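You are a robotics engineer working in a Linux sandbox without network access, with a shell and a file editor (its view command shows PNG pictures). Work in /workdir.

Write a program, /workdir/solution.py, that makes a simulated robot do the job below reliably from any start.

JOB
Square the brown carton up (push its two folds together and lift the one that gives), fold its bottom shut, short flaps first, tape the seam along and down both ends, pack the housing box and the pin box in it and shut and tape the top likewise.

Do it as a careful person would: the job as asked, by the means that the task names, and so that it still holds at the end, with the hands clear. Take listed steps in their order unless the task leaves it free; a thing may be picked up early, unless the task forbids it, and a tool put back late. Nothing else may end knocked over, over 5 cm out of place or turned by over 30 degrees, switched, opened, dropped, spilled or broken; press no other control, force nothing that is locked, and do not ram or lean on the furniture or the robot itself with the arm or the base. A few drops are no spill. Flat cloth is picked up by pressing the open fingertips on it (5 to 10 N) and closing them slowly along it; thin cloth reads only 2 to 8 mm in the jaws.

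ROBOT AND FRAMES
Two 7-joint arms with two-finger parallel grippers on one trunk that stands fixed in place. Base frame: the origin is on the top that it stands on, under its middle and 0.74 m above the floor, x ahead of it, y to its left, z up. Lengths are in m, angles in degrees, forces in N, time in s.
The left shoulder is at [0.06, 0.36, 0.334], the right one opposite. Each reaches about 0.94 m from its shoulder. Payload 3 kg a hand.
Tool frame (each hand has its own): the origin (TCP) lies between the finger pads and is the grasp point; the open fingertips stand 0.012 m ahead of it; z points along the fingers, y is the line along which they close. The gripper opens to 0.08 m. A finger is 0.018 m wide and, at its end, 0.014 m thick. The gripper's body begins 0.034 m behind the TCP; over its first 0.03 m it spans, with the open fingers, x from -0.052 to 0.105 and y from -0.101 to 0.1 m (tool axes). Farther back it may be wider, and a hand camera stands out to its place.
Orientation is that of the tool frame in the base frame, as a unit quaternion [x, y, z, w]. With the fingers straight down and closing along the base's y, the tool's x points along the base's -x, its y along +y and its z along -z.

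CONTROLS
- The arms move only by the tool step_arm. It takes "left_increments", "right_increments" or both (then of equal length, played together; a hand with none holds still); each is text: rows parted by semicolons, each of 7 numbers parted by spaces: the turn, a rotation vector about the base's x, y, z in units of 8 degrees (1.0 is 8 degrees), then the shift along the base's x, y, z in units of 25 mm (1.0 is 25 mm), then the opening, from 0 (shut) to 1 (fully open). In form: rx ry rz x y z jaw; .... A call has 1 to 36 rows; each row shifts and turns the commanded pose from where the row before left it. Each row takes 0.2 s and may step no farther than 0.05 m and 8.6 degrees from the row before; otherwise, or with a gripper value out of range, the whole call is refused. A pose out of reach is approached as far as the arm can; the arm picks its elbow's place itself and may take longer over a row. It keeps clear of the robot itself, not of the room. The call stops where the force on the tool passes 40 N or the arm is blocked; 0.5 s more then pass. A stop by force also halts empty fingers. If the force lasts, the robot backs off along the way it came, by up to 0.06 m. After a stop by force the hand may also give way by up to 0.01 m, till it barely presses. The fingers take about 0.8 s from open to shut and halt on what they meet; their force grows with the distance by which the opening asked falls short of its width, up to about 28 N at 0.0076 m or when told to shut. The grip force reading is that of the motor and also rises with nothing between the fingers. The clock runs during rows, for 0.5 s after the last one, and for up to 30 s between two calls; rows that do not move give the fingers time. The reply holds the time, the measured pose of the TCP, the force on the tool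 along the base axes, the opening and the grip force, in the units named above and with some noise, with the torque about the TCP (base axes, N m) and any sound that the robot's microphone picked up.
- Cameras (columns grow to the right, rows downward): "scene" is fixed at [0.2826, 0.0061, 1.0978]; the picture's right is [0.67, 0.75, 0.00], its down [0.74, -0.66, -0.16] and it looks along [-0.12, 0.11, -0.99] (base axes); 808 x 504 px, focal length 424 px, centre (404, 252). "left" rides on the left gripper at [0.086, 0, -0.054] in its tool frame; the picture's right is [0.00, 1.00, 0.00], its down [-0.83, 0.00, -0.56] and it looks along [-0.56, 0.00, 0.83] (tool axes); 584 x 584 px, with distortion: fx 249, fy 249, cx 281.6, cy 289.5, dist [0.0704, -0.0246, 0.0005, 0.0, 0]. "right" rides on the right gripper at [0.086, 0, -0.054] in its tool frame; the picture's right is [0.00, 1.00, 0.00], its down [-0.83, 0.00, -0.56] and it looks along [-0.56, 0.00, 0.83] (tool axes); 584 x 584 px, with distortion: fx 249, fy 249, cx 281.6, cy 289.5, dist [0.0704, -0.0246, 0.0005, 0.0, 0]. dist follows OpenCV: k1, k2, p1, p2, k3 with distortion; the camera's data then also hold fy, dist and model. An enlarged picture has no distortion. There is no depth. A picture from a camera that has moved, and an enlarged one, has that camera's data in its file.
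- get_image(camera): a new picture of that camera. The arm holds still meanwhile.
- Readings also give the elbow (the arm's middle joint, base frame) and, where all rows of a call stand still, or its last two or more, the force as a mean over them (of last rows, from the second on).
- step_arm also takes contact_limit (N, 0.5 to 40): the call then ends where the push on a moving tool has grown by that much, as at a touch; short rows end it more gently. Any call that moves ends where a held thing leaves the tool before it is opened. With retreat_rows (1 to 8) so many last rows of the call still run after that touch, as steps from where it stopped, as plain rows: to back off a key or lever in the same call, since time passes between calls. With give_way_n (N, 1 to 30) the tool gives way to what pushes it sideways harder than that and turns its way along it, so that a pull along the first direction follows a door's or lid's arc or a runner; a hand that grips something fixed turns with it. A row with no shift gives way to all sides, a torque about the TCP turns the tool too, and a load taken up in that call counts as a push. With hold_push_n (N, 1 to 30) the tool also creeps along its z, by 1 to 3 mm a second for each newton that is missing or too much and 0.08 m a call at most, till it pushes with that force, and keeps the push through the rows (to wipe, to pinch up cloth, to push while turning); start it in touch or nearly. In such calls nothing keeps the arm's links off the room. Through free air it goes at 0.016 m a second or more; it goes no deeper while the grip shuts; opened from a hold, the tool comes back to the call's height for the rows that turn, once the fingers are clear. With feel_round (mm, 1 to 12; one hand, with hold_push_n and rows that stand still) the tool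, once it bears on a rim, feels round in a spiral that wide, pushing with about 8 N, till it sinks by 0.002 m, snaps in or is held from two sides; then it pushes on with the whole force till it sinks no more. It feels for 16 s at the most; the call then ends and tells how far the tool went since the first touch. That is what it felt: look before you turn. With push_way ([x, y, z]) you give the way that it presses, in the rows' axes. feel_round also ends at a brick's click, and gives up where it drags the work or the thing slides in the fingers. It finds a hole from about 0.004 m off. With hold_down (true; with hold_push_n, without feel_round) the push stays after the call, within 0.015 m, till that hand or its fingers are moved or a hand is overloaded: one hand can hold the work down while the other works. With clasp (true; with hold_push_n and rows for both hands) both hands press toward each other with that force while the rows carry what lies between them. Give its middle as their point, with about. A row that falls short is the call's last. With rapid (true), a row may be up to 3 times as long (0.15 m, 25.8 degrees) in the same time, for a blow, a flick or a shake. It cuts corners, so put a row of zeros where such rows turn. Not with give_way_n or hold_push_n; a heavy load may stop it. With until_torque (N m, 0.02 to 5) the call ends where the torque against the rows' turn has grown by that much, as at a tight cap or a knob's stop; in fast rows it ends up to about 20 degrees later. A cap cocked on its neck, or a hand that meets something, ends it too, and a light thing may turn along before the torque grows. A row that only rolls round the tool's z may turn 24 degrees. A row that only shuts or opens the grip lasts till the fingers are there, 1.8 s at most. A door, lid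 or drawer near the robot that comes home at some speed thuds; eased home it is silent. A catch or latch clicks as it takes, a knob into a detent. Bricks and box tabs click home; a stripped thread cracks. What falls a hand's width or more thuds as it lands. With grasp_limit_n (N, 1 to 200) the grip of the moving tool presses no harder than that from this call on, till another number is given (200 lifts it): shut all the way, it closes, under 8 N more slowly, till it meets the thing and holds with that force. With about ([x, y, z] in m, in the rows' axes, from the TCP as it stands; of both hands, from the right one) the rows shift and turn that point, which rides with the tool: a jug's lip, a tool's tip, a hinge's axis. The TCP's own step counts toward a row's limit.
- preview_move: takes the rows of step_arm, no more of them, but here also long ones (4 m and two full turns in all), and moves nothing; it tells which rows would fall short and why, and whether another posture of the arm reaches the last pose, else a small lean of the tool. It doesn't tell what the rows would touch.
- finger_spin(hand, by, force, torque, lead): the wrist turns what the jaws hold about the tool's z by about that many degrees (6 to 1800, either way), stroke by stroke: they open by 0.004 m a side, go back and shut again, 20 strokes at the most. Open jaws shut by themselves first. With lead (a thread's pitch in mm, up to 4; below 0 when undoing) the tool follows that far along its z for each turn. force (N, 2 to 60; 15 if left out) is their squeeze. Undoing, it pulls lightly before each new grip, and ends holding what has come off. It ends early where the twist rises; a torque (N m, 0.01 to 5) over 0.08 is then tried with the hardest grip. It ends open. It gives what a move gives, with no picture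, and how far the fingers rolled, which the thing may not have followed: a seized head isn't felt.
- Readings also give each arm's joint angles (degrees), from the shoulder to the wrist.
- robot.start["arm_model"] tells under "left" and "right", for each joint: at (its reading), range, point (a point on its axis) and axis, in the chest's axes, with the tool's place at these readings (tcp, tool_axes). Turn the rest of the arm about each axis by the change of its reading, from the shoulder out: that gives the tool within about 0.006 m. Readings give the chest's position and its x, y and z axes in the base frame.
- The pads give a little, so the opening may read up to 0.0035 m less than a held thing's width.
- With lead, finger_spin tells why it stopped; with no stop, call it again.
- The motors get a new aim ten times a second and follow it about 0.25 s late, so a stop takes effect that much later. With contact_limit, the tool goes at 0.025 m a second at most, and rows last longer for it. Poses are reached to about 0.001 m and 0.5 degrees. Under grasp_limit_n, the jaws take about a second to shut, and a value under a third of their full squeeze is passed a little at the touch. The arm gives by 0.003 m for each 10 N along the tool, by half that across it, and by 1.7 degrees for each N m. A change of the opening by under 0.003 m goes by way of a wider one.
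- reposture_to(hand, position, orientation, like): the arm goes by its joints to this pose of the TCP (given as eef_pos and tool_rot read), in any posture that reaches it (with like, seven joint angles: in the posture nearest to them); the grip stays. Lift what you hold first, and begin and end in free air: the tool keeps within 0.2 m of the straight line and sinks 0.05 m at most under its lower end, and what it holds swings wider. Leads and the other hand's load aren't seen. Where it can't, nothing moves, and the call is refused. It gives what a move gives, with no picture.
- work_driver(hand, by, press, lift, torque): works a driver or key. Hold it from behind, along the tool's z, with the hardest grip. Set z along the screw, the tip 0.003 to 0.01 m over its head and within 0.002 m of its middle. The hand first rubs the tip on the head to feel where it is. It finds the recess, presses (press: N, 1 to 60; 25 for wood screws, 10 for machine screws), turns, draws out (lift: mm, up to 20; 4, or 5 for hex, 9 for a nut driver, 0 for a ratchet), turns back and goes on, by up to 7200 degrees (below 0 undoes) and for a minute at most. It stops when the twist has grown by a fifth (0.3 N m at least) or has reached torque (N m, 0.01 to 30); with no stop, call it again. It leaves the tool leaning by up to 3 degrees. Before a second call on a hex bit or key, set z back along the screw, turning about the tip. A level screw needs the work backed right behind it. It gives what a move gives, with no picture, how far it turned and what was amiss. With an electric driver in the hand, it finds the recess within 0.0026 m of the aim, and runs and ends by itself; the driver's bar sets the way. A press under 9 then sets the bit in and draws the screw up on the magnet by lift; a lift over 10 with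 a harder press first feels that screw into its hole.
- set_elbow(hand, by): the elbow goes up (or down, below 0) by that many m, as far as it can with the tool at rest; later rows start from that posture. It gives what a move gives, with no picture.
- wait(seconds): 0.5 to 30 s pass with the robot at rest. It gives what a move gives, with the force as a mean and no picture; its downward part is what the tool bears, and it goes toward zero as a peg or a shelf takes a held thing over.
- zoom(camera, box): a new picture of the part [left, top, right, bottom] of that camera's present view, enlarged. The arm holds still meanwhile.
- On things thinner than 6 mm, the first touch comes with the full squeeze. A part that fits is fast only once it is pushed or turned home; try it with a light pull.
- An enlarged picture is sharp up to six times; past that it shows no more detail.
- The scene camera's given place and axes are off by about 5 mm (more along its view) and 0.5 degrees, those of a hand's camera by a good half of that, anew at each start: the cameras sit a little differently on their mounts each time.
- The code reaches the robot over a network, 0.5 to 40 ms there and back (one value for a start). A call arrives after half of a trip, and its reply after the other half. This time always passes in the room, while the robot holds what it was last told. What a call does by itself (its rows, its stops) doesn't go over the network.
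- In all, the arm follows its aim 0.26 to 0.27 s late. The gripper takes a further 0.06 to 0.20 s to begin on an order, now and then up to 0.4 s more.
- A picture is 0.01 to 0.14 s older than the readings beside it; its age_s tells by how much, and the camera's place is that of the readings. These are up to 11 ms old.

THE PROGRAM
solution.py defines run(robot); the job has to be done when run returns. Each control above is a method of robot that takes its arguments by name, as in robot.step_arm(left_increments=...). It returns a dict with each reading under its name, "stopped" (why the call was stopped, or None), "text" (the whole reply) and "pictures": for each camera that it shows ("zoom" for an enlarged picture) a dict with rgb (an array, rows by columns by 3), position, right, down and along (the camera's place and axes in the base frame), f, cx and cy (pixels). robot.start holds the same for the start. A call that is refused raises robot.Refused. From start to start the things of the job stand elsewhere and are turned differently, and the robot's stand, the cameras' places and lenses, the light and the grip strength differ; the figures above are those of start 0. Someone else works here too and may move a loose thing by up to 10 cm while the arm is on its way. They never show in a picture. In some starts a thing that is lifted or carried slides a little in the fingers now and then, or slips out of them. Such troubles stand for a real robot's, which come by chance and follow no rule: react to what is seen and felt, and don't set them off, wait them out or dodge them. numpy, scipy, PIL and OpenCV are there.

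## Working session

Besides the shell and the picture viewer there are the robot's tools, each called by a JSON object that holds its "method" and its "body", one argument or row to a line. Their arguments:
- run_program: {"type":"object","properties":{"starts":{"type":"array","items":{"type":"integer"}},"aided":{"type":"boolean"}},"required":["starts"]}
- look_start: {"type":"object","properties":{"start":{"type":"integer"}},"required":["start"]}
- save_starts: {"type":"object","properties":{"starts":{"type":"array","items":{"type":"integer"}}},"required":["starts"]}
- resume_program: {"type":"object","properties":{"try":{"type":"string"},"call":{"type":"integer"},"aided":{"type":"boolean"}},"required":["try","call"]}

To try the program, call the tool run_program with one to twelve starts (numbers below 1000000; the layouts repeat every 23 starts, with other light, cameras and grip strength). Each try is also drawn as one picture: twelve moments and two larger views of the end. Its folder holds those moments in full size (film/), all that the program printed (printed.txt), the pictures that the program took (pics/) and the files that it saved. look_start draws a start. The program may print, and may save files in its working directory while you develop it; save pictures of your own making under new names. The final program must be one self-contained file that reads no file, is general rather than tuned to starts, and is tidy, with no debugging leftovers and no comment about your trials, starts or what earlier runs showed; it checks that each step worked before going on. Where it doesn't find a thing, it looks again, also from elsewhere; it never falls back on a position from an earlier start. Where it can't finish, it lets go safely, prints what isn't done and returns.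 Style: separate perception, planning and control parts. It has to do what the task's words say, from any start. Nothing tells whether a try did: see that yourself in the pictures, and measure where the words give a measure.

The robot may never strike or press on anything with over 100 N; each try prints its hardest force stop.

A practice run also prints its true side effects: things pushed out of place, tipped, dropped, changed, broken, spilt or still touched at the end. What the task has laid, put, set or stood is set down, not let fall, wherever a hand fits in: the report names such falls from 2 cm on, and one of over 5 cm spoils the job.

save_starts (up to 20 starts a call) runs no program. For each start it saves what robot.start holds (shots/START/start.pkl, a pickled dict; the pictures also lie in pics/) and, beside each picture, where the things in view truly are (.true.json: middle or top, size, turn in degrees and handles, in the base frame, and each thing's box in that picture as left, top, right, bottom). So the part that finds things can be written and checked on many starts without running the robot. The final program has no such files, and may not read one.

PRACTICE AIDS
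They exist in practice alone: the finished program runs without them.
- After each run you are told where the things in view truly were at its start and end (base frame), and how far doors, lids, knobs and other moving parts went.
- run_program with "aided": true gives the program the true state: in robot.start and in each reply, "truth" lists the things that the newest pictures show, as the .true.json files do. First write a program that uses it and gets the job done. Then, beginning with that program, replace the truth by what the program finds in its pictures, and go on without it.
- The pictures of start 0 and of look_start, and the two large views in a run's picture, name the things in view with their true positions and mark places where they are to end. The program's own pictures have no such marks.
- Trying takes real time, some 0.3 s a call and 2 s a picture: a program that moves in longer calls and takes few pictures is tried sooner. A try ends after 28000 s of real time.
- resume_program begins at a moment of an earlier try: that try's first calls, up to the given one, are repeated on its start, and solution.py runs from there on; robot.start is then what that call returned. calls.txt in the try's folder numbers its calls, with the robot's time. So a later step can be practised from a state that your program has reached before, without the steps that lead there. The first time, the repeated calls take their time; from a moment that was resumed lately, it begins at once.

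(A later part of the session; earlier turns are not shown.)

```bash
cd /workdir; wc -l src/*.py; cat src/a_base.py
```

```text
  251 src/a_base.py
   95 src/b_shapes.py
  311 src/c_see.py
  172 src/d_plan.py
  232 src/e_ways.py
  151 src/f_control.py
  172 src/g_bench.py
  558 src/h_job.py
 1942 total
"""Square up a flat carton, tape its bottom, pack two boxes into it and tape its top.

Parts, in this order: geometry, the robot's body, the things' shapes, perception,
planning, control, and the job itself. Lengths are in m, angles in degrees, and
poses are 4 x 4 matrices in the base frame.
"""
import itertools
import re
from contextlib import contextmanager, suppress
from dataclasses import dataclass, field, replace

import cv2
import numpy as np
from scipy.ndimage import map_coordinates
from scipy.spatial.transform import Rotation


class Trouble(Exception):
    """A step has not worked."""


class Blocked(Trouble):
    """A move could not be made as planned. What the hand holds is still in it."""


class Slipped(Trouble):
    """A held thing has left the fingers."""


# ======================================================================================
# Geometry
# ======================================================================================

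X, Y, Z = np.eye(3)
MIRROR = np.diag([1.0, -1.0, 1.0, 1.0])


def vec(*values):
    return np.array(values, float)


def cos(angle):
    return np.cos(np.radians(angle))


def sin(angle):
    return np.sin(np.radians(angle))


def wrap(angle, period=360):
    return (angle + period / 2) % period - period / 2


def turn(axis, angle):
    return Rotation.from_rotvec(np.asarray(axis) * np.radians(angle)).as_matrix()


def axes(z, x):
    """The orientation whose z points along z and whose x is nearest to x."""
    z = z / np.linalg.norm(z)
    x = x - z * (x @ z)
    x = x / np.linalg.norm(x)
    return np.column_stack([x, np.cross(z, x), z])


def pose(place=(0, 0, 0), rotation=np.eye(3)):
    result = np.eye(4)
    result[:3, :3], result[:3, 3] = rotation, place
    return result


def flat_pose(x, y, yaw):
    return pose((x, y, 0), turn(Z, yaw))


def yaw_of(frame):
    return np.degrees(np.arctan2(frame[1, 0], frame[0, 0]))


def moved(frame, shift):
    return pose(shift) @ frame


def carry_points(frame, points):
    return np.asarray(points) @ frame[:3, :3].T + frame[:3, 3]


def mirrored(frame, side):
    """The frame itself for the left side (+1), its mirror image for the right (-1)."""
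    return frame if side > 0 else MIRROR @ frame @ MIRROR


def difference(start, end):
    """Shift and rotation vector (degrees) that lead from one pose to another."""
    spin = Rotation.from_matrix(end[:3, :3] @ start[:3, :3].T).as_rotvec(degrees=True)
    return end[:3, 3] - start[:3, 3], spin


def steps_between(start, end, stride, swing):
    shift, spin = difference(start, end)
    return max(1, int(np.ceil(max(np.linalg.norm(shift) / stride, np.linalg.norm(spin) / swing) - 1e-6)))


def subdivide(way, stride, swing):
    poses = [way[0]]
    for start, end in zip(way, way[1:]):
        shift, spin = difference(start, end)
        count = steps_between(start, end, stride, swing)
        for part in np.arange(1, count + 1) / count:
            poses.append(pose(start[:3, 3] + shift * part, turn(spin, part) @ start[:3, :3]))
    return poses


def cuboid(low, high):
    return np.array(list(itertools.product(*zip(low, high))), float)


# ======================================================================================
# The robot's body
# ======================================================================================

LEFT, RIGHT = 1, -1                      # an arm is named by its side; -arm is the other one
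ARM_NAME = {LEFT: "left", RIGHT: "right"}
SHOULDER = vec(0.06, -0.36, 0.334)       # of the right arm; the left one is its mirror image
JOINT_LOW = vec(-164, -99, -164, 6, -164, -33, -209)
JOINT_HIGH = vec(164, 99, 164, 174, 164, 179, 119)
UPPER_ARM, ELBOW_STEP, FOREARM, WRIST_STEP, TOOL_LENGTH = 0.316, 0.0825, 0.384, 0.088, 0.207
REST = vec(0, -40, 0, 100, 0, 80, -20)   # high above the table, out of the other arm's way
JAW_SPAN, FINGER_TIP, FINGER_THICKNESS, FINGER_HALF_WIDTH = 0.08, 0.012, 0.014, 0.009

# Spheres (x, y, z, radius) that cover the hand (tool frame) and the fixed parts (base frame).
HAND_SPHERES = np.array([[0, y, -0.066, 0.034] for y in (-0.068, -0.034, 0, 0.034, 0.068)]
                        + [[0.088, 0, -0.058, 0.02], [0.055, 0, -0.07, 0.014], [-0.04, 0, -0.064, 0.02]]
                        + [[0, y, -0.012, 0.014] for y in (-0.045, 0, 0.045)])
BASE_SPHERES = np.array([[x, y, z, r] for y in (-0.36, 0.36) for x, z, r in (
    (0.06, 0.05, 0.094), (0.06, 0.12, 0.088), (0.06, 0.19, 0.056), (0.06, 0.26, 0.056), (-0.02, 0.06, 0.08))])
POST_SPHERES = np.array([[0, 0, 0.03, 0.055], [0, 0, 0.08, 0.055], [0.03, 0, 0.14, 0.035],
                         [-0.03, 0, 0.14, 0.04], [-0.09, 0, 0.14, 0.04], [-0.15, 0, 0.95, 0.1]]
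                        + [[0.018 - 0.24 * z, 0, z, 0.03] for z in np.arange(0.18, 0.9, 0.04)])
FORE, WRIST, HAND, LOAD = 7, 12, 18, 29  # where these parts begin in an arm's list of spheres
NO_LOAD = np.zeros((0, 4))


def _about(axis, radians):
    i, j = (axis + 1) % 3, (axis + 2) % 3
    result = np.zeros(np.shape(radians) + (3, 3))
    result[..., axis, axis] = 1
    result[..., i, i] = result[..., j, j] = np.cos(radians)
    result[..., j, i] = np.sin(radians)
    result[..., i, j] = -result[..., j, i]
    return result


class Chain:
    """The right arm's links for one posture or for an array of postures."""

    def __init__(self, joints):
        angles = np.radians(np.asarray(joints, float))
        self.turns = [_about(2, angles[..., 0])]
        for i in range(1, 7):
            self.turns.append(self.turns[-1] @ _about(1 if i % 2 else 2, angles[..., i]))
        upper, fore, wrist = self.turns[2], self.turns[3], self.turns[5]
        self.elbow = SHOULDER + upper[..., 2] * UPPER_ARM + upper[..., 0] * ELBOW_STEP
        self.wrist = self.elbow - fore[..., 0] * ELBOW_STEP + fore[..., 2] * FOREARM
        self.flange = self.wrist - wrist[..., 0] * WRIST_STEP
        self.tcp = self.flange + wrist[..., 2] * TOOL_LENGTH
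        self.axes = np.stack([r[..., 1 if i % 2 else 2] for i, r in enumerate(self.turns)], -2)

    def jacobian(self):
        shoulder = np.broadcast_to(SHOULDER, self.tcp.shape)
        pivots = np.stack([shoulder] * 3 + [self.elbow, self.wrist, self.wrist, self.flange], -2)
        shifts = np.cross(self.axes, self.tcp[..., None, :] - pivots)
        return np.concatenate([shifts, 0.3 * self.axes], -1).swapaxes(-1, -2)


def tool_pose(arm, joints):
    chain = Chain(joints)
    return mirrored(pose(chain.tcp, chain.turns[6]), -arm)


def arm_spheres(arm, joints, load=NO_LOAD):
    """Centres and radii of the spheres that cover an arm, its hand and what the hand holds."""
    chain = Chain(joints)
    _, lift, upper, bend, fore, side, roll = np.moveaxis(chain.axes, -2, 0)
    links = ([(SHOULDER + lift * d, 0.065) for d in (0.06, -0.06)]
             + [(SHOULDER + upper * d, 0.06) for d in (0.1, 0.17, 0.24)]
             + [(chain.elbow + bend * d, 0.062) for d in (0.05, -0.05)]
             + [(chain.wrist - fore * d + side * s, r) for d, s, r in (
                 (0.31, 0, 0.06), (0.23, 0, 0.06), (0.17, 0.05, 0.045), (0.12, 0.08, 0.035),
                 (0.06, 0.08, 0.04), (0, 0.075, 0.052), (0, 0, 0.055))]
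             + [(chain.flange + roll * d, 0.047) for d in (-0.04, 0.01, 0.06, 0.09)])
    flip = vec(1, -arm, 1)
    held = np.vstack([HAND_SPHERES, load])
    on_tool = chain.tcp[..., None, :] + (held[:, :3] * flip) @ chain.turns[6].swapaxes(-1, -2)
    centres = np.concatenate([np.stack([c for c, _ in links], -2), on_tool], -2)
    return centres * flip, np.r_[[r for _, r in links], held[:, 3]]


def joint_margin(joints):
    return np.minimum(joints - JOINT_LOW, JOINT_HIGH - joints).min(-1)


def postures(arm, tool, spacing=10):
    """Postures that reach a pose, about `spacing` degrees apart (closed form over the last joint)."""
    tool = mirrored(tool, -arm)
    q7 = np.radians(np.arange(JOINT_LOW[6], JOINT_HIGH[6], 0.5))
    r6 = tool[:3, :3] @ _about(2, -q7)
    wrist = tool[:3, 3] - tool[:3, 2] * TOOL_LENGTH + r6[..., 0] * WRIST_STEP - SHOULDER
    upper, fore = np.hypot(UPPER_ARM, ELBOW_STEP), np.hypot(FOREARM, ELBOW_STEP)
    found = []
    with np.errstate(invalid="ignore", divide="ignore"):
        q4 = (np.arccos(((wrist ** 2).sum(1) - upper ** 2 - fore ** 2) / (2 * upper * fore))
              + np.arctan2(ELBOW_STEP, UPPER_ARM) + np.arctan2(ELBOW_STEP, FOREARM))
        across = ELBOW_STEP * (np.cos(q4) - 1) - UPPER_ARM * np.sin(q4)
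        along = ELBOW_STEP * np.sin(q4) + UPPER_ARM * np.cos(q4) + FOREARM
        w6 = np.einsum("nji,nj->ni", r6, wrist)
        for bend, lean in itertools.product((1, -1), repeat=2):
            q6 = np.arctan2(-w6[:, 0], w6[:, 2]) + bend * np.arccos(along / np.hypot(w6[:, 0], w6[:, 2]))
            r5 = r6 @ _about(1, -q6)
            w5 = np.einsum("nji,nj->ni", r5, wrist)
            q5 = np.arctan2(-w5[:, 1] / across, w5[:, 0] / across)
            r3 = r5 @ _about(2, -q5) @ _about(1, -q4)
            q1 = np.arctan2(lean * r3[:, 1, 2], lean * r3[:, 0, 2])
            q2 = lean * np.arccos(np.clip(r3[:, 2, 2], -1, 1))
            q3 = np.arctan2(lean * r3[:, 2, 1], -lean * r3[:, 2, 0])
            q6 = (q6 + np.pi / 2) % (2 * np.pi) - np.pi / 2
            last = None
            joints = np.degrees(np.c_[q1, q2, q3, q4, q5, q6, q7])
            for candidate in joints[joint_margin(joints) > 3]:
                if last is None or np.abs(candidate - last).max() > spacing:
                    found.append(candidate)
                    last = candidate
    return np.reshape(found, (-1, 7))


def follow(arm, starts, poses):
    """How the arm tracks poses from each start posture: joint paths and the worst pose errors."""
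    joints, path, worst = np.array(starts, float), [], 0
    for target in poses:
        target = mirrored(target, -arm)
        for _ in range(2):
            chain = Chain(joints)
            jacobian, off = chain.jacobian(), target[:3, :3] @ chain.turns[6].swapaxes(-1, -2)
            twist = (off - off.swapaxes(-1, -2))[:, [2, 0, 1], [1, 2, 0]]
            error = np.c_[target[:3, 3] - chain.tcp, 0.15 * twist]
            gram = jacobian @ jacobian.swapaxes(-1, -2) + 2e-5 * np.eye(6)
            step = np.degrees(jacobian.swapaxes(-1, -2) @ np.linalg.solve(gram, error[..., None]))[..., 0]
            joints = joints + step / np.maximum(1, np.abs(step).max(1, keepdims=True) / 8)
        path.append(joints)
        worst = np.maximum(worst, np.linalg.norm(error, axis=1))
    return np.stack(path, 1), worst
```

```bash
cd /workdir; cat src/h_job.py
```

```text
# ======================================================================================
# The job: its steps
# ======================================================================================

WORK_X = 0.2                             # the carton is worked on here, between the arms and clear of the post
ASIDE = {"housing box": (0.25, 0.268), "pin box": (0.265, 0.367)}      # on the side away from the gun
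OVERBEND = 136                           # the walls keep square once they have been this far
PINCH = 0.011                            # the jaws' aim as they crease a short flap
HOLD = 11                                # N with which the free hand holds the carton for the tape
TEAR = 0.17                              # tape that is drawn out this far parts


class Job:
    """Each step begins from what the bench knows, so it can be taken up again after a trouble."""

    def __init__(self, robot):
        self.rig = Rig(robot)
        self.room, self.bench = self.rig.room, Bench(self.rig)
        self.gun_home = None             # where the gun belongs, while it is away from there
        self.handle = None               # how the handle looked in the hand, as the gun lay
        self.stack = {}                  # the heights of the boxes in the carton

    @property
    def side(self):
        return self.bench.side

    @property
    def carton(self):
        return self.bench.carton

    def steps(self):
        return [("look the table over", self.survey),
                ("set the boxes aside", self.park_boxes),
                ("square the carton up", self.square_up),
                ("stand it bottom up", self.stand_up),
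                ("fold the bottom's short flaps", self.fold_short_flaps),
                ("fold the bottom's long flaps", self.fold_long_flaps),
                ("tape the bottom", self.tape),
                ("turn the carton upright", self.turn_upright),
                ("pack the boxes", self.pack_boxes),
                ("fold the top's short flaps", self.fold_short_flaps),
                ("fold the top's long flaps", self.fold_long_flaps),
                ("tape the top", self.tape)]

    def do(self):
        steps = self.steps()
        while steps and self.attempt(*steps[0]):
            del steps[0]
        with suppress(Trouble):
            self.rig.rest(LEFT, RIGHT)
        print("Not done: " + "; ".join(name for name, _ in steps) + "." if steps else "The carton is packed and taped.")

    def attempt(self, name, step):
        for _ in range(8):
            try:
                step()
                return True
            except Trouble as trouble:
                print(f"While trying to {name}: {trouble}.")
                self.let_go()
        return False

    def let_go(self):
        """Opens the hands a little and lifts them clear. The tape gun is put back first."""
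        rig = self.rig
        if self.holds_gun():
            with suppress(Trouble):
                self.break_off()
        free = [-self.side] if self.holds_gun() else list(ARM_NAME)
        for arm in free:
            self.room.loads[arm] = NO_LOAD
            with suppress(Trouble):
                if rig.opening(arm) > 0.004:
                    rig.set_jaws({arm: min(max(rig.opening(arm) + 0.012, 0.06), JAW_SPAN)})
                if rig.tool(arm)[2, 3] < 0.3:
                    rig.shift(arm, Z * min(0.32 - rig.tool(arm)[2, 3], 0.18), stride=0.01, exact=False)
        for arm in free:
            with suppress(Trouble):
                rig.rest(arm)

    def survey(self):
        self.rig.go({arm: [raised(self.rig.tool(arm), max(0.48 - self.rig.tool(arm)[2, 3], 0))] for arm in ARM_NAME},
                    stride=0.04, exact=False)
        self.rig.rest(LEFT, RIGHT)
        self.bench.survey()
        for arm in (-self.side, self.side):
            if arm not in self.rig.corrections:
                self.bench.true_camera(arm)

    def drag(self, arm, way, force=6, reach=0.02):
        """Follows a drag way with the fingertips pressed on the thing."""
        rig = self.rig
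        if rig.go({arm: [way[0], raised(way[1], 0.012)]}, stride=0.01, contact_limit=10) or not rig.feel(arm, -Z * reach):
            raise Trouble("the fingertips did not find what they were to drag")
        rig.bear(arm, -Z, force)
        rig.bear(arm, -Z, force, way[1:-1], rest=1, stride=0.01, swing=2.5)
        rig.shift(arm, way[-1][:3, 3] - way[-2][:3, 3])

    # ---- the boxes

    def park_boxes(self):
        for name in sorted(BOX_SIZE, key=lambda name: -self.bench.frames[name][0, 3]):
            goal = mirrored(flat_pose(*ASIDE[name], 0), -self.side)
            if not np.allclose(self.bench.frames[name], goal):
                self.carry_box(name, goal, 0.045)

    def pack_boxes(self):
        bench = self.bench
        for name in sorted(set(BOX_SIZE) - set(self.stack), key=lambda name: bench.sizes[name][2]):
            floor = BOARD + sum(self.stack.values())
            for _ in range(3):
                if bench.packed(name, floor):
                    break
                self.rig.rest(-self.side)
                self.carry_box(name, raised(self.carton.frame, floor), self.carton.middle + OPEN_END + 0.015, narrow=True)
            else:
                raise Trouble(f"the {name} does not lie in the carton's middle")
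            self.stack[name] = bench.sizes[name][2]

    def reach_box(self, name, goal, height, narrow):
        """Brings the hand over a box and returns the way to carry it. One out of reach is dragged out first."""
        rig, bench, arm, touch = self.rig, self.bench, self.side, (name, "table") + (CARTON, *BOX_SIZE) * narrow

        def grip_ways(frame):
            return box_ways(frame, bench.sizes[name], goal, height, narrow)

        def drag_ways(frame):
            start = flat_pose(*frame[:2, 3], 0)
            out = flat_pose(WORK_X, np.clip(start[1, 3], -0.15, 0.15), 0)
            return [drag_way(press_pose(0, 0, bench.sizes[name][2], yaw, 35, turn(Z, arm * toward) @ X), [start, out])
                    for yaw in (0, 180, 180 - arm * 90) for toward in (0, 45)]

        for _ in range(5):
            if best_score(self.room, arm, grip_ways(bench.frames[name]), touch) > 0.08:
                rig.set_jaws({arm: JAW_SPAN - 0.004})
                if way := bench.approach(arm, name, grip_ways, touch):
                    return way
            elif way := bench.approach(arm, name, drag_ways, touch):
                rig.set_jaws({arm: 0})
                self.drag(arm, way)
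                bench.put(name, moved(bench.frames[name], way[-2][:3, 3] - way[1][:3, 3]))
        raise Trouble(f"the {name} is out of reach")

    def carry_box(self, name, goal, height, narrow=False):
        rig, arm = self.rig, self.side
        above, pick, lifted, over, put, away = self.reach_box(name, goal, height, narrow)
        width = self.bench.sizes[name][1]
        rig.go({arm: [above, raised(pick, 0.055)]})
        if rig.go({arm: [pick]}, stride=0.005, contact_limit=6):
            raise Trouble(f"a finger met something beside the {name}")
        rig.set_jaws({arm: 0}, rest=6)
        if abs(rig.opening(arm) + 0.002 - width) > 0.005:
            raise Trouble(f"the fingers missed the {name}")
        try:
            self.set_down(arm, [lifted, over, raised(put, HOVER)])
        except Blocked:
            self.set_down(arm, [raised(rig.tool(arm), lifted[2, 3] - rig.tool(arm)[2, 3]), lifted, raised(pick, HOVER)])
            raise
        rig.set_jaws({arm: width + 0.01})
        self.bench.put(name, goal)
        rig.go({arm: [raised(put, 0.03), away]}, stride=0.012)

    def set_down(self, arm, way):
        """Takes what the hand holds along a way, and lowers it at the end till it stands."""
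        self.rig.go({arm: way}, stride=0.015)
        if not self.rig.feel(arm, -Z * (HOVER + 0.012)):
            raise Blocked("a held thing found no ground")

    # ---- squaring up

    def square_up(self):
        if self.bench.tube is None or self.bench.find_tube() < 25:
            self.draw_flat_carton()
        if self.bench.opening < 78:
            self.raise_walls(self.bench.opening)
            self.rig.rest(self.side)
            self.bench.find_tube()
        if abs(self.bench.opening - 90) > 12:
            raise Trouble("the carton does not stay square")

    def draw_flat_carton(self):
        side, arm, bench = self.side, -self.side, self.bench
        goal, to_tube = flat_pose(WORK_X + 0.005, side * (WIDTH / 2 - 0.055), 0), pose(-Y * side * WIDTH / 2)
        self.rig.rest(side)
        frame = bench.look_at(arm, CARTON) if bench.tube is None else bench.tube @ np.linalg.inv(to_tube)
        for tries in range(5):
            if steps_between(frame, goal, 0.008 + 0.002 * tries, 2 + tries / 2) == 1:
                return bench.put_tube(frame @ to_tube, 2)
            if steps_between(frame, goal, 0.045, 35) == 1:
                self.align_flat_carton([frame, goal])
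            else:
                frames = [frame, flat_pose(WORK_X, 0.6 * frame[1, 3] + 0.4 * goal[1, 3], 0), goal]
                presses = [press_pose(x, -side * y, 3 * BOARD, yaw)
                           for x in (0, 0.05) for y in (0.05, 0.11) for yaw in range(0, 360, 90)]
                way = self.rig.begin(arm, [drag_way(press, frames) for press in presses], (CARTON, "table"))
                self.rig.set_jaws({arm: JAW_SPAN})
                self.drag(arm, way)
            bench.put(CARTON, goal)
            frame = bench.look_at(arm, CARTON)
        raise Trouble("the flat carton does not come to the middle")

    def align_flat_carton(self, frames):
        """One hand can draw the flat carton along, but it takes two to turn it."""
        rig = self.rig
        ways = rig.begin_both({arm: align_ways(arm, self.side, frames) for arm in ARM_NAME}, (CARTON, "table"))
        rig.set_jaws(dict.fromkeys(ARM_NAME, 0))
        rig.go({arm: [raised(way[1], 0.012)] for arm, way in ways.items()}, stride=0.01, contact_limit=10)
        if not all(rig.feel(arm, -Z * 0.024, force=5) for arm in ARM_NAME):
            raise Trouble("the fingertips did not find the flat carton")
        rig.play({arm: [raised(way[1], 0.002), *way[1:]] for arm, way in ways.items()}, stride=0.006)
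        rig.rest(self.side)

    def raise_walls(self, first):
        """Pushes the two folds together and lifts the one that gives, from an opening to past square."""
        rig, side = self.rig, self.side
        tube = moved(self.bench.tube, -side * slid(first))

        def ways(*stations):
            return {arm: [tube @ mirrored(hand(*station), side) for station in stations]
                    for arm, hand in ((-side, stop_pose), (side, lift_pose))}

        openings = [first] + [opening for opening in (5, 10, 20, *range(30, 70, 5), 70, 80, 93) if opening > first]
        plan = ways((first, -0.015), *((opening, 0) for opening in openings))
        plan[side] += ways((110, 0), (OVERBEND, 0))[side]
        rig.begin_both({arm: [[raised(way[0], 0.05), *way]] for arm, way in plan.items()}, (CARTON, "table"))
        rig.set_jaws({-side: 0.06, side: 0})
        if rig.go({arm: way[:1] for arm, way in plan.items()}, stride=0.005, contact_limit=8):
            raise Trouble("a hand came down on the carton")
        squeeze, needed = 0.002, 21 if first < 25 else 2
        rig.go(ways((first, squeeze)), stride=0.004, rest=3)
        while (force := side * rig.force(side)[1]) < needed:
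            if squeeze > 0.016:
                raise Trouble("the hands found no carton between them")
            step = np.clip((needed + 3 - force) / 5000, 0.0005, 0.003)
            rig.play(ways((first, squeeze), (first, squeeze + step)), rest=3)
            squeeze += step
        eased = np.diff(np.interp(openings, (5, 10, 20, 30, 40, 50), (0, 0.0005, 0.002, 0.004, 0.004, 0.002)))
        for start, end, ease in zip(openings, openings[1:], eased):
            step = np.clip((8 - force) / 2500, -0.002, 0.002) * (start >= 30) - ease
            rig.play(ways((start, squeeze), (end, squeeze + step)), stride=0.005, rest=3)
            squeeze, force = squeeze + step, side * rig.force(side)[1]
            if end == 30 and force > 25:
                raise Trouble("the fold does not give")
        self.bench.put_tube(moved(tube, side * slid(90)), 90)
        rig.bear(side, -Z, 20, hold_down=True)
        if rig.tool(side)[2, 3] < WIDTH:
            raise Trouble("the fold slipped off the fingertips")
        rig.go({-side: [moved(rig.tool(-side), -side * Y * 0.01), moved(rig.tool(-side), -side * Y * 0.035 + Z * 0.02)]}, stride=0.005)
        rig.rest(-side)
        arc = ways(*((opening, 0) for opening in np.linspace(93, OVERBEND, 7)))[side]
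        rig.bear(side, -Z, 20, arc[:3], rest=1, stride=0.005)
        rig.bear(side, -Z, 12, arc[2:], rest=45, stride=0.005)
        rig.play({side: [arc[-1], *(raised(tool, 0.008) for tool in arc[::-1]), raised(arc[0], 0.05)]}, stride=0.004)

    # ---- turning it over

    def clasp(self, stations):
        """Takes the carton between the fingertips through stations (centre, roll, lean, lean_to)."""
        rig = self.rig

        def off(arm, station):
            return raised(clasp_pose(arm, *station, gap=0.016), 0.012)

        ways = {arm: [clasp_pose(arm, *station) for station in stations] for arm in ARM_NAME}
        rig.set_jaws(dict.fromkeys(ARM_NAME, 0))
        rig.begin_both({arm: [[off(arm, stations[0]), *way, off(arm, stations[-1])]] for arm, way in ways.items()}, (CARTON,))
        rig.go({arm: [clasp_pose(arm, *stations[0], gap=gap) for gap in (0.008, 0.002)] for arm in ARM_NAME}, stride=0.004)
        rig.go({arm: [] for arm in ARM_NAME}, rest=10, clasp=True, hold_push_n=10)
        span = [left[1, 3] - right[1, 3] for left, right in ((rig.tool(LEFT), rig.tool(RIGHT)), (ways[LEFT][0], ways[RIGHT][0]))]
        if abs(span[0] - span[1]) > 0.012:
            raise Trouble("the hands found no carton between them")
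        rig.play(ways, stride=0.01, clasp=True, hold_push_n=10)
        rig.go({arm: [moved(rig.tool(arm), arm * Y * 0.008), moved(rig.tool(arm), arm * Y * 0.018 + Z * 0.012)]
                for arm in ARM_NAME}, stride=0.004)

    def stand_up(self):
        if not self.carton:
            start, air, end = raised(self.bench.tube, WIDTH / 2 + BOARD), pose((0.235, 0, 0.19)), pose((WORK_X, 0, OPEN_END))
            roll = 97 * self.side
            try:
                self.clasp([(start, 0, 26, 8), (raised(start, 0.03), 0, 26, 8)]
                           + [(air, part, 26, 8) for part in np.linspace(0, roll, 11)]
                           + [(raised(end, 0.02), roll, 26, 8), (end, roll, 26, 8)])
            except Trouble:
                self.let_go()
                self.bench.find_tube()
                raise
            self.bench.put_carton(Carton(WORK_X, 0, 0, OPEN_END))
        self.bench.find_carton()

    def shift_carton(self, goal):
        """Slides the standing carton to a place, with light fingertips on its long flaps. These give, so the hand turns too far."""
        rig, arm = self.rig, -self.side
        for tries in range(6):
            carton, slack = self.carton, 1 + tries / 3
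            if steps_between(carton.frame, goal, 0.004 * slack, 1.5 * slack) == 1:
                return
            above = 0.045 * cos(carton.bends["+x"]) / sin(carton.bends["+x"])
            presses = [press_pose(0, 0, carton.top + above, yaw) for yaw in (0, 180)]
            frames = [carton.frame, goal @ flat_pose(0, 0, np.clip(2 * (yaw_of(goal) - carton.yaw), -5 - tries, 5 + tries)), goal]
            way = rig.begin(arm, [drag_way(press, frames) for press in presses], (CARTON,))
            rig.set_jaws({arm: JAW_SPAN})
            self.drag(arm, way, force=5, reach=0.02 + above)
            self.bench.put_carton(replace(carton, x=goal[0, 3], y=goal[1, 3], yaw=yaw_of(goal)))
            self.bench.find_carton()
        raise Trouble("the carton does not come to its place")

    def turn_upright(self):
        below = 0.019
        if self.carton.middle > UPRIGHT_MIDDLE:
            self.bench.find_carton()
            self.shift_carton(flat_pose(WORK_X, 0, 0))
            start, air = raised(self.carton.frame, self.carton.middle - below), pose((0.235, 0, 0.18))
            end = pose((WORK_X, 0, SHUT_END + 0.0015 + below))
            self.clasp([(start, 176, 27, 9), (raised(start, 0.025), 176, 27, 9)]
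                       + [(air, roll, 27, 9) for roll in np.linspace(176, -18, 21)]
                       + [(raised(end, 0.03), -18, 27, 20), (end, -18, 27, 20)])
            self.bench.put_carton(Carton(WORK_X, 0, 0, UPRIGHT_MIDDLE))
        self.bench.find_carton()

    # ---- the flaps

    def fold_short_flaps(self):
        """Each is folded by the arm from the other side, which has more room there."""
        for arm in (-self.side, self.side):
            flap = "+y" if arm == RIGHT else "-y"
            if self.carton.bends[flap] < 80:
                self.bench.find_carton([flap], arm)
                if self.carton.bends[flap] < FOLDED:
                    self.fold_flap(arm, flap)
                self.crease_flap(arm, flap)

    def fold_long_flaps(self):
        self.fold_short_flaps()
        self.bench.find_carton(LONG_FLAPS)
        for flap in LONG_FLAPS:
            if self.carton.bends[flap] < FOLDED:
                self.fold_flap(-self.side, flap)

    def fold_flap(self, arm, flap):
        """Leads a flap down to level by its edge. It springs half way back."""
        rig, bends = self.rig, np.linspace(self.carton.bends[flap], 90, 19)
        ways = [[raised(way[0], 0.03), *way] for way in edge_ways(self.carton, flap, bends)]
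        _, first, *arc = rig.begin(arm, ways, (CARTON,))
        rig.set_jaws({arm: 0})
        rig.go({arm: [raised(first, 0.006)]}, stride=0.01)
        if not rig.feel(arm, -Z * 0.013, force=2, stride=0.001):
            raise Trouble("the fingertips missed a flap's edge")
        arc = [raised(tool, rig.tool(arm)[2, 3] - first[2, 3] - 0.0008) for tool in arc]
        if rig.go({arm: arc}, stride=0.004, rest=3, contact_limit=25):
            if flap in LONG_FLAPS:
                self.bench.put_carton(replace(self.carton, bends={**self.carton.bends, **dict.fromkeys(SHORT_FLAPS, 75)}))
            raise Trouble("a flap is in the way of another")
        rig.go({arm: [*arc[:6:-2], raised(arc[7], 0.05)]}, stride=0.008)
        self.bench.put_carton(replace(self.carton, bends={**self.carton.bends, flap: SPRUNG}))
        self.bench.find_carton([flap], arm)
        if self.carton.bends[flap] < FOLDED:
            raise Trouble("a flap did not follow the fingertips")

    def crease_flap(self, arm, flap):
        """Pinches a short flap against its wall, so that it stays down by itself."""
        rig = self.rig
        way = rig.begin(arm, [[raised(way[0], 0.04), *way] for way in crease_ways(self.carton, flap)], (CARTON,))
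        rig.set_jaws({arm: CREASE_JAWS})
        if rig.go({arm: way}, stride=0.005, contact_limit=20):
            raise Trouble("a finger met the carton's rim")
        spring = rig.force(arm)[2]
        for jaws, rest in ((0.05, 3), (0.03, 3), (PINCH, 4), (PINCH, 8), (0.03, 2), (0.05, 2), (CREASE_JAWS, 2)):
            with suppress(Slipped):      # the flap glides along the finger that bends it
                rig.set_jaws({arm: jaws}, rest)
            spring = max(spring, rig.force(arm)[2])
        rig.go({arm: [way[-3], way[-5], raised(way[-5], 0.1)]}, stride=0.008)
        if spring < 1.3:
            raise Trouble("a short flap escaped the pinch")
        self.bench.put_carton(replace(self.carton, bends={**self.carton.bends, flap: CREASED}))

    # ---- the tape

    def tape(self):
        if self.gun_home is not None:
            self.take_gun()
            self.return_gun()
        self.bench.find_carton(LONG_FLAPS)
        least = min(self.carton.bends[flap] for flap in LONG_FLAPS)
        if least > 80 and self.bench.taped():
            return
        if least < FOLDED:
            self.fold_long_flaps()
        self.bring_to_tape()
        plan = plan_taping(self.room, self.side, self.carton, gun_grip())
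        if not plan or plan.score <= 0:
            raise Trouble("the arms have no room to tape")
        self.hold_shut(plan.holder)
        self.take_gun()
        self.run_tape(plan)
        self.return_gun()
        if not self.bench.taped():
            raise Trouble("the tape does not lie along the seam and down both ends")

    def bring_to_tape(self):
        def rating(carton):
            plan = plan_taping(self.room, self.side, carton, gun_grip())
            return plan.score if plan else -1

        places = [replace(self.carton, x=x, y=y * self.side, yaw=self.side - 2, shear=0) for x in (0.2, 0.186) for y in (0.024, 0.04)]
        self.shift_carton(max(places, key=rating).frame)

    def hold_shut(self, option):
        """The free hand shuts the long flaps and keeps them so. Its fingers close as the flaps' edges near each other."""
        rig, arm = self.rig, -self.side
        _, above, *way = option.way
        rig.travel(arm, option.path[0])
        rig.set_jaws({arm: JAW_SPAN})
        rig.go({arm: [above]}, stride=0.01)
        for tool, (aside, _) in zip(way, hold_spots()):
            rig.jaws[arm] = min(2 * aside / abs(tool[:3, 1] @ self.carton.frame[:3, 0]), JAW_SPAN)
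            with suppress(Slipped):
                rig.go({arm: [raised(tool, 0.002)]}, stride=0.003, rest=0, contact_limit=30)
        rig.bear(arm, -Z, HOLD, rest=16, hold_down=True)
        if not -0.008 < rig.tool(arm)[2, 3] - way[-1][2, 3] < 0.003:
            raise Trouble("the long flaps do not shut")

    def back_up(self, way):
        """The free hand presses on the shut carton, so that the gun cannot take that along."""
        rig, arm = self.rig, -self.side
        rig.set_jaws({arm: 0.05})
        rig.go({arm: [raised(way[-1], 0.015)]}, stride=0.01)
        if not rig.feel(arm, -Z * 0.025):
            raise Trouble("the fingertips did not find the carton")
        rig.bear(arm, -Z, HOLD, rest=12, hold_down=True)

    def release(self, way):
        self.rig.go({-self.side: [raised(way[-1], 0.012), way[0]]}, stride=0.008, exact=False)
        self.rig.rest(-self.side)

    def run_tape(self, plan):
        """Rolls the gun up one end, along the seam and down the other end, and tips it to cut."""
        rig, arm = self.rig, self.side
        legs, along = tape_legs(self.carton, gun_grip()), self.carton.frame[:3, 1]

        def roll(leg, direction, force, **manner):
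            rig.bear(arm, direction, force, rest=12)
            rig.bear(arm, direction, force, legs[leg], **{"rest": 1, "stride": 0.003, "swing": 2, **manner})

        def roll_on_wall(leg, direction):
            if not rig.feel(arm, direction * 0.025, force=3):
                raise Trouble("the roller found no wall")
            roll(leg, direction, 7.5)

        @contextmanager
        def unrolling(rips):
            before = len(rig.sounds)
            yield
            if len(rig.sounds) < before + rips or "snap" in rig.sounds[before:]:
                raise Trouble("the tape does not come off the roll as it should")

        rig.travel(arm, plan.gun.path[0])
        rig.go({arm: legs["near"]}, stride=0.005)
        if abs(handle_width(rig.view(arm)) / self.handle - 1) > 0.15:
            raise Trouble("the tape gun has tipped in the fingers")
        with unrolling(2):
            roll_on_wall("up", -along)
        with unrolling(1):
            rig.play({arm: legs["over"]}, stride=0.003)
            roll("lock", -Z, 9)
        self.bench.put_carton(self.carton.shut)
        self.release(plan.holder.way)
        with unrolling(6):
            roll("along", -Z, 9, stride=0.004)
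        rig.travel(-arm, plan.backstop.path[0])
        self.back_up(plan.backstop.way)
        roll("end", -Z, 9)
        rig.play({arm: legs["round"]}, stride=0.003)
        roll_on_wall("down", along)
        roll("cut", along, 7.5, rest=6, swing=1.5)
        if self.tape_runs():
            raise Trouble("the tape was not cut")
        rig.play({arm: legs["away"]}, stride=0.005)
        with suppress(Blocked):
            self.release(plan.backstop.way)

    def tape_runs(self):
        """Whether tape joins the gun to the carton: it rips as it comes off the roll, and snaps as it parts."""
        return self.rig.sounds[-1:] == ["rip"]

    def break_off(self):
        """Draws the gun away till its tape parts, while the free hand holds the carton, and puts it back."""
        rig, arm, carton = self.rig, self.side, self.carton
        roller = carry_points(np.linalg.inv(carton.frame) @ rig.tool(arm) @ np.linalg.inv(gun_grip()), ROLLER)
        outward = np.sign(roller[1]) * Y
        if np.all(np.abs(roller) < (WIDTH / 2, LENGTH / 2 + 0.05, carton.top + 0.04)):
            rig.shift(arm, outward * 0.012 + Z * 0.012, stride=0.004, exact=False)
        if self.tape_runs():
            with suppress(Trouble):
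                if rig.tool(-arm)[2, 3] > carton.top + 0.04:
                    self.back_up(rig.begin(-arm, backstop_ways(carton) + hold_ways(carton), (CARTON,)))
                rig.bear(-arm, -Z, HOLD, hold_down=True)
            pulls = [[moved(rig.tool(arm), TEAR * pull / np.linalg.norm(pull))] for pull in (Z + X, Z, Z + outward, Z + X + outward)]
            rig.go({arm: rig.onward(arm, pulls, (CARTON,)) or pulls[0]}, stride=0.005, exact=False)
        if rig.tool(-arm)[2, 3] < carton.top + 0.06:
            rig.shift(-arm, Z * 0.07, stride=0.006, exact=False)
        rig.rest(-arm)
        self.return_gun()

    def holds_gun(self):
        return self.gun_home is not None and GUN not in self.room.blocks and 0.017 < self.rig.opening(self.side) < 0.025

    def free_gun(self):
        """Looks at the gun, and slides it a little if it lies too near the arm's foot to be gripped."""
        rig, arm, touch = self.rig, self.side, (GUN, "table")
        for _ in range(3):
            frame = self.bench.look_at(arm, GUN)
            outward = frame[:2, 3] - (SHOULDER[0], -arm * SHOULDER[1])
            spots = [frame] + [moved(frame, np.r_[outward / np.linalg.norm(outward) * by, 0]) for by in (0.02, 0.03, 0.06)]
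            spot = next((spot for spot in spots if best_score(self.room, arm, [gun_way(spot)], touch) > 0.2), None)
            if spot is frame:
                return frame
            if spot is None:
                break
            presses = [press_pose(*ROLL[:2], 2 * GUN_HALF_THICKNESS, yaw, lean, X) for yaw in (0, 90, 180) for lean in (15, 35)]
            way = rig.begin(arm, [drag_way(press, [frame, spot], 0.03) for press in presses], touch)
            rig.set_jaws({arm: 0})
            self.drag(arm, way, force=8)
            self.bench.put(GUN, spot)
        raise Trouble("the tape gun is out of reach")

    def take_gun(self):
        if self.holds_gun():
            return
        rig, arm, frame = self.rig, self.side, self.free_gun()
        above, pick = rig.begin(arm, [gun_way(frame)], (GUN, "table"))
        rig.set_jaws({arm: 0.06})
        if rig.go({arm: [pick]}, stride=0.005, contact_limit=6):
            raise Trouble("a finger met something beside the tape gun's handle")
        rig.set_jaws({arm: 0}, rest=8)
        if not 0.017 < rig.opening(arm) < 0.025:
            raise Trouble("the fingers missed the tape gun's handle")
        if self.gun_home is None:
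            self.gun_home = frame
        self.handle = handle_width(rig.view(arm))
        self.room.blocks.pop(GUN)
        self.room.loads[arm] = gun_load(gun_grip())
        rig.go({arm: [above]}, stride=0.01)

    def return_gun(self):
        rig, arm = self.rig, self.side
        _, home = rig.begin(arm, [gun_way(self.gun_home)], ("table",))
        self.set_down(arm, [raised(home, HOVER)])
        rig.set_jaws({arm: 0.06}, rest=6)
        self.room.loads[arm] = NO_LOAD
        self.bench.put(GUN, self.gun_home)
        self.gun_home = None
        rig.shift(arm, Z * 0.05)
        rig.rest(arm)


def run(robot):
    Job(robot).do()
```

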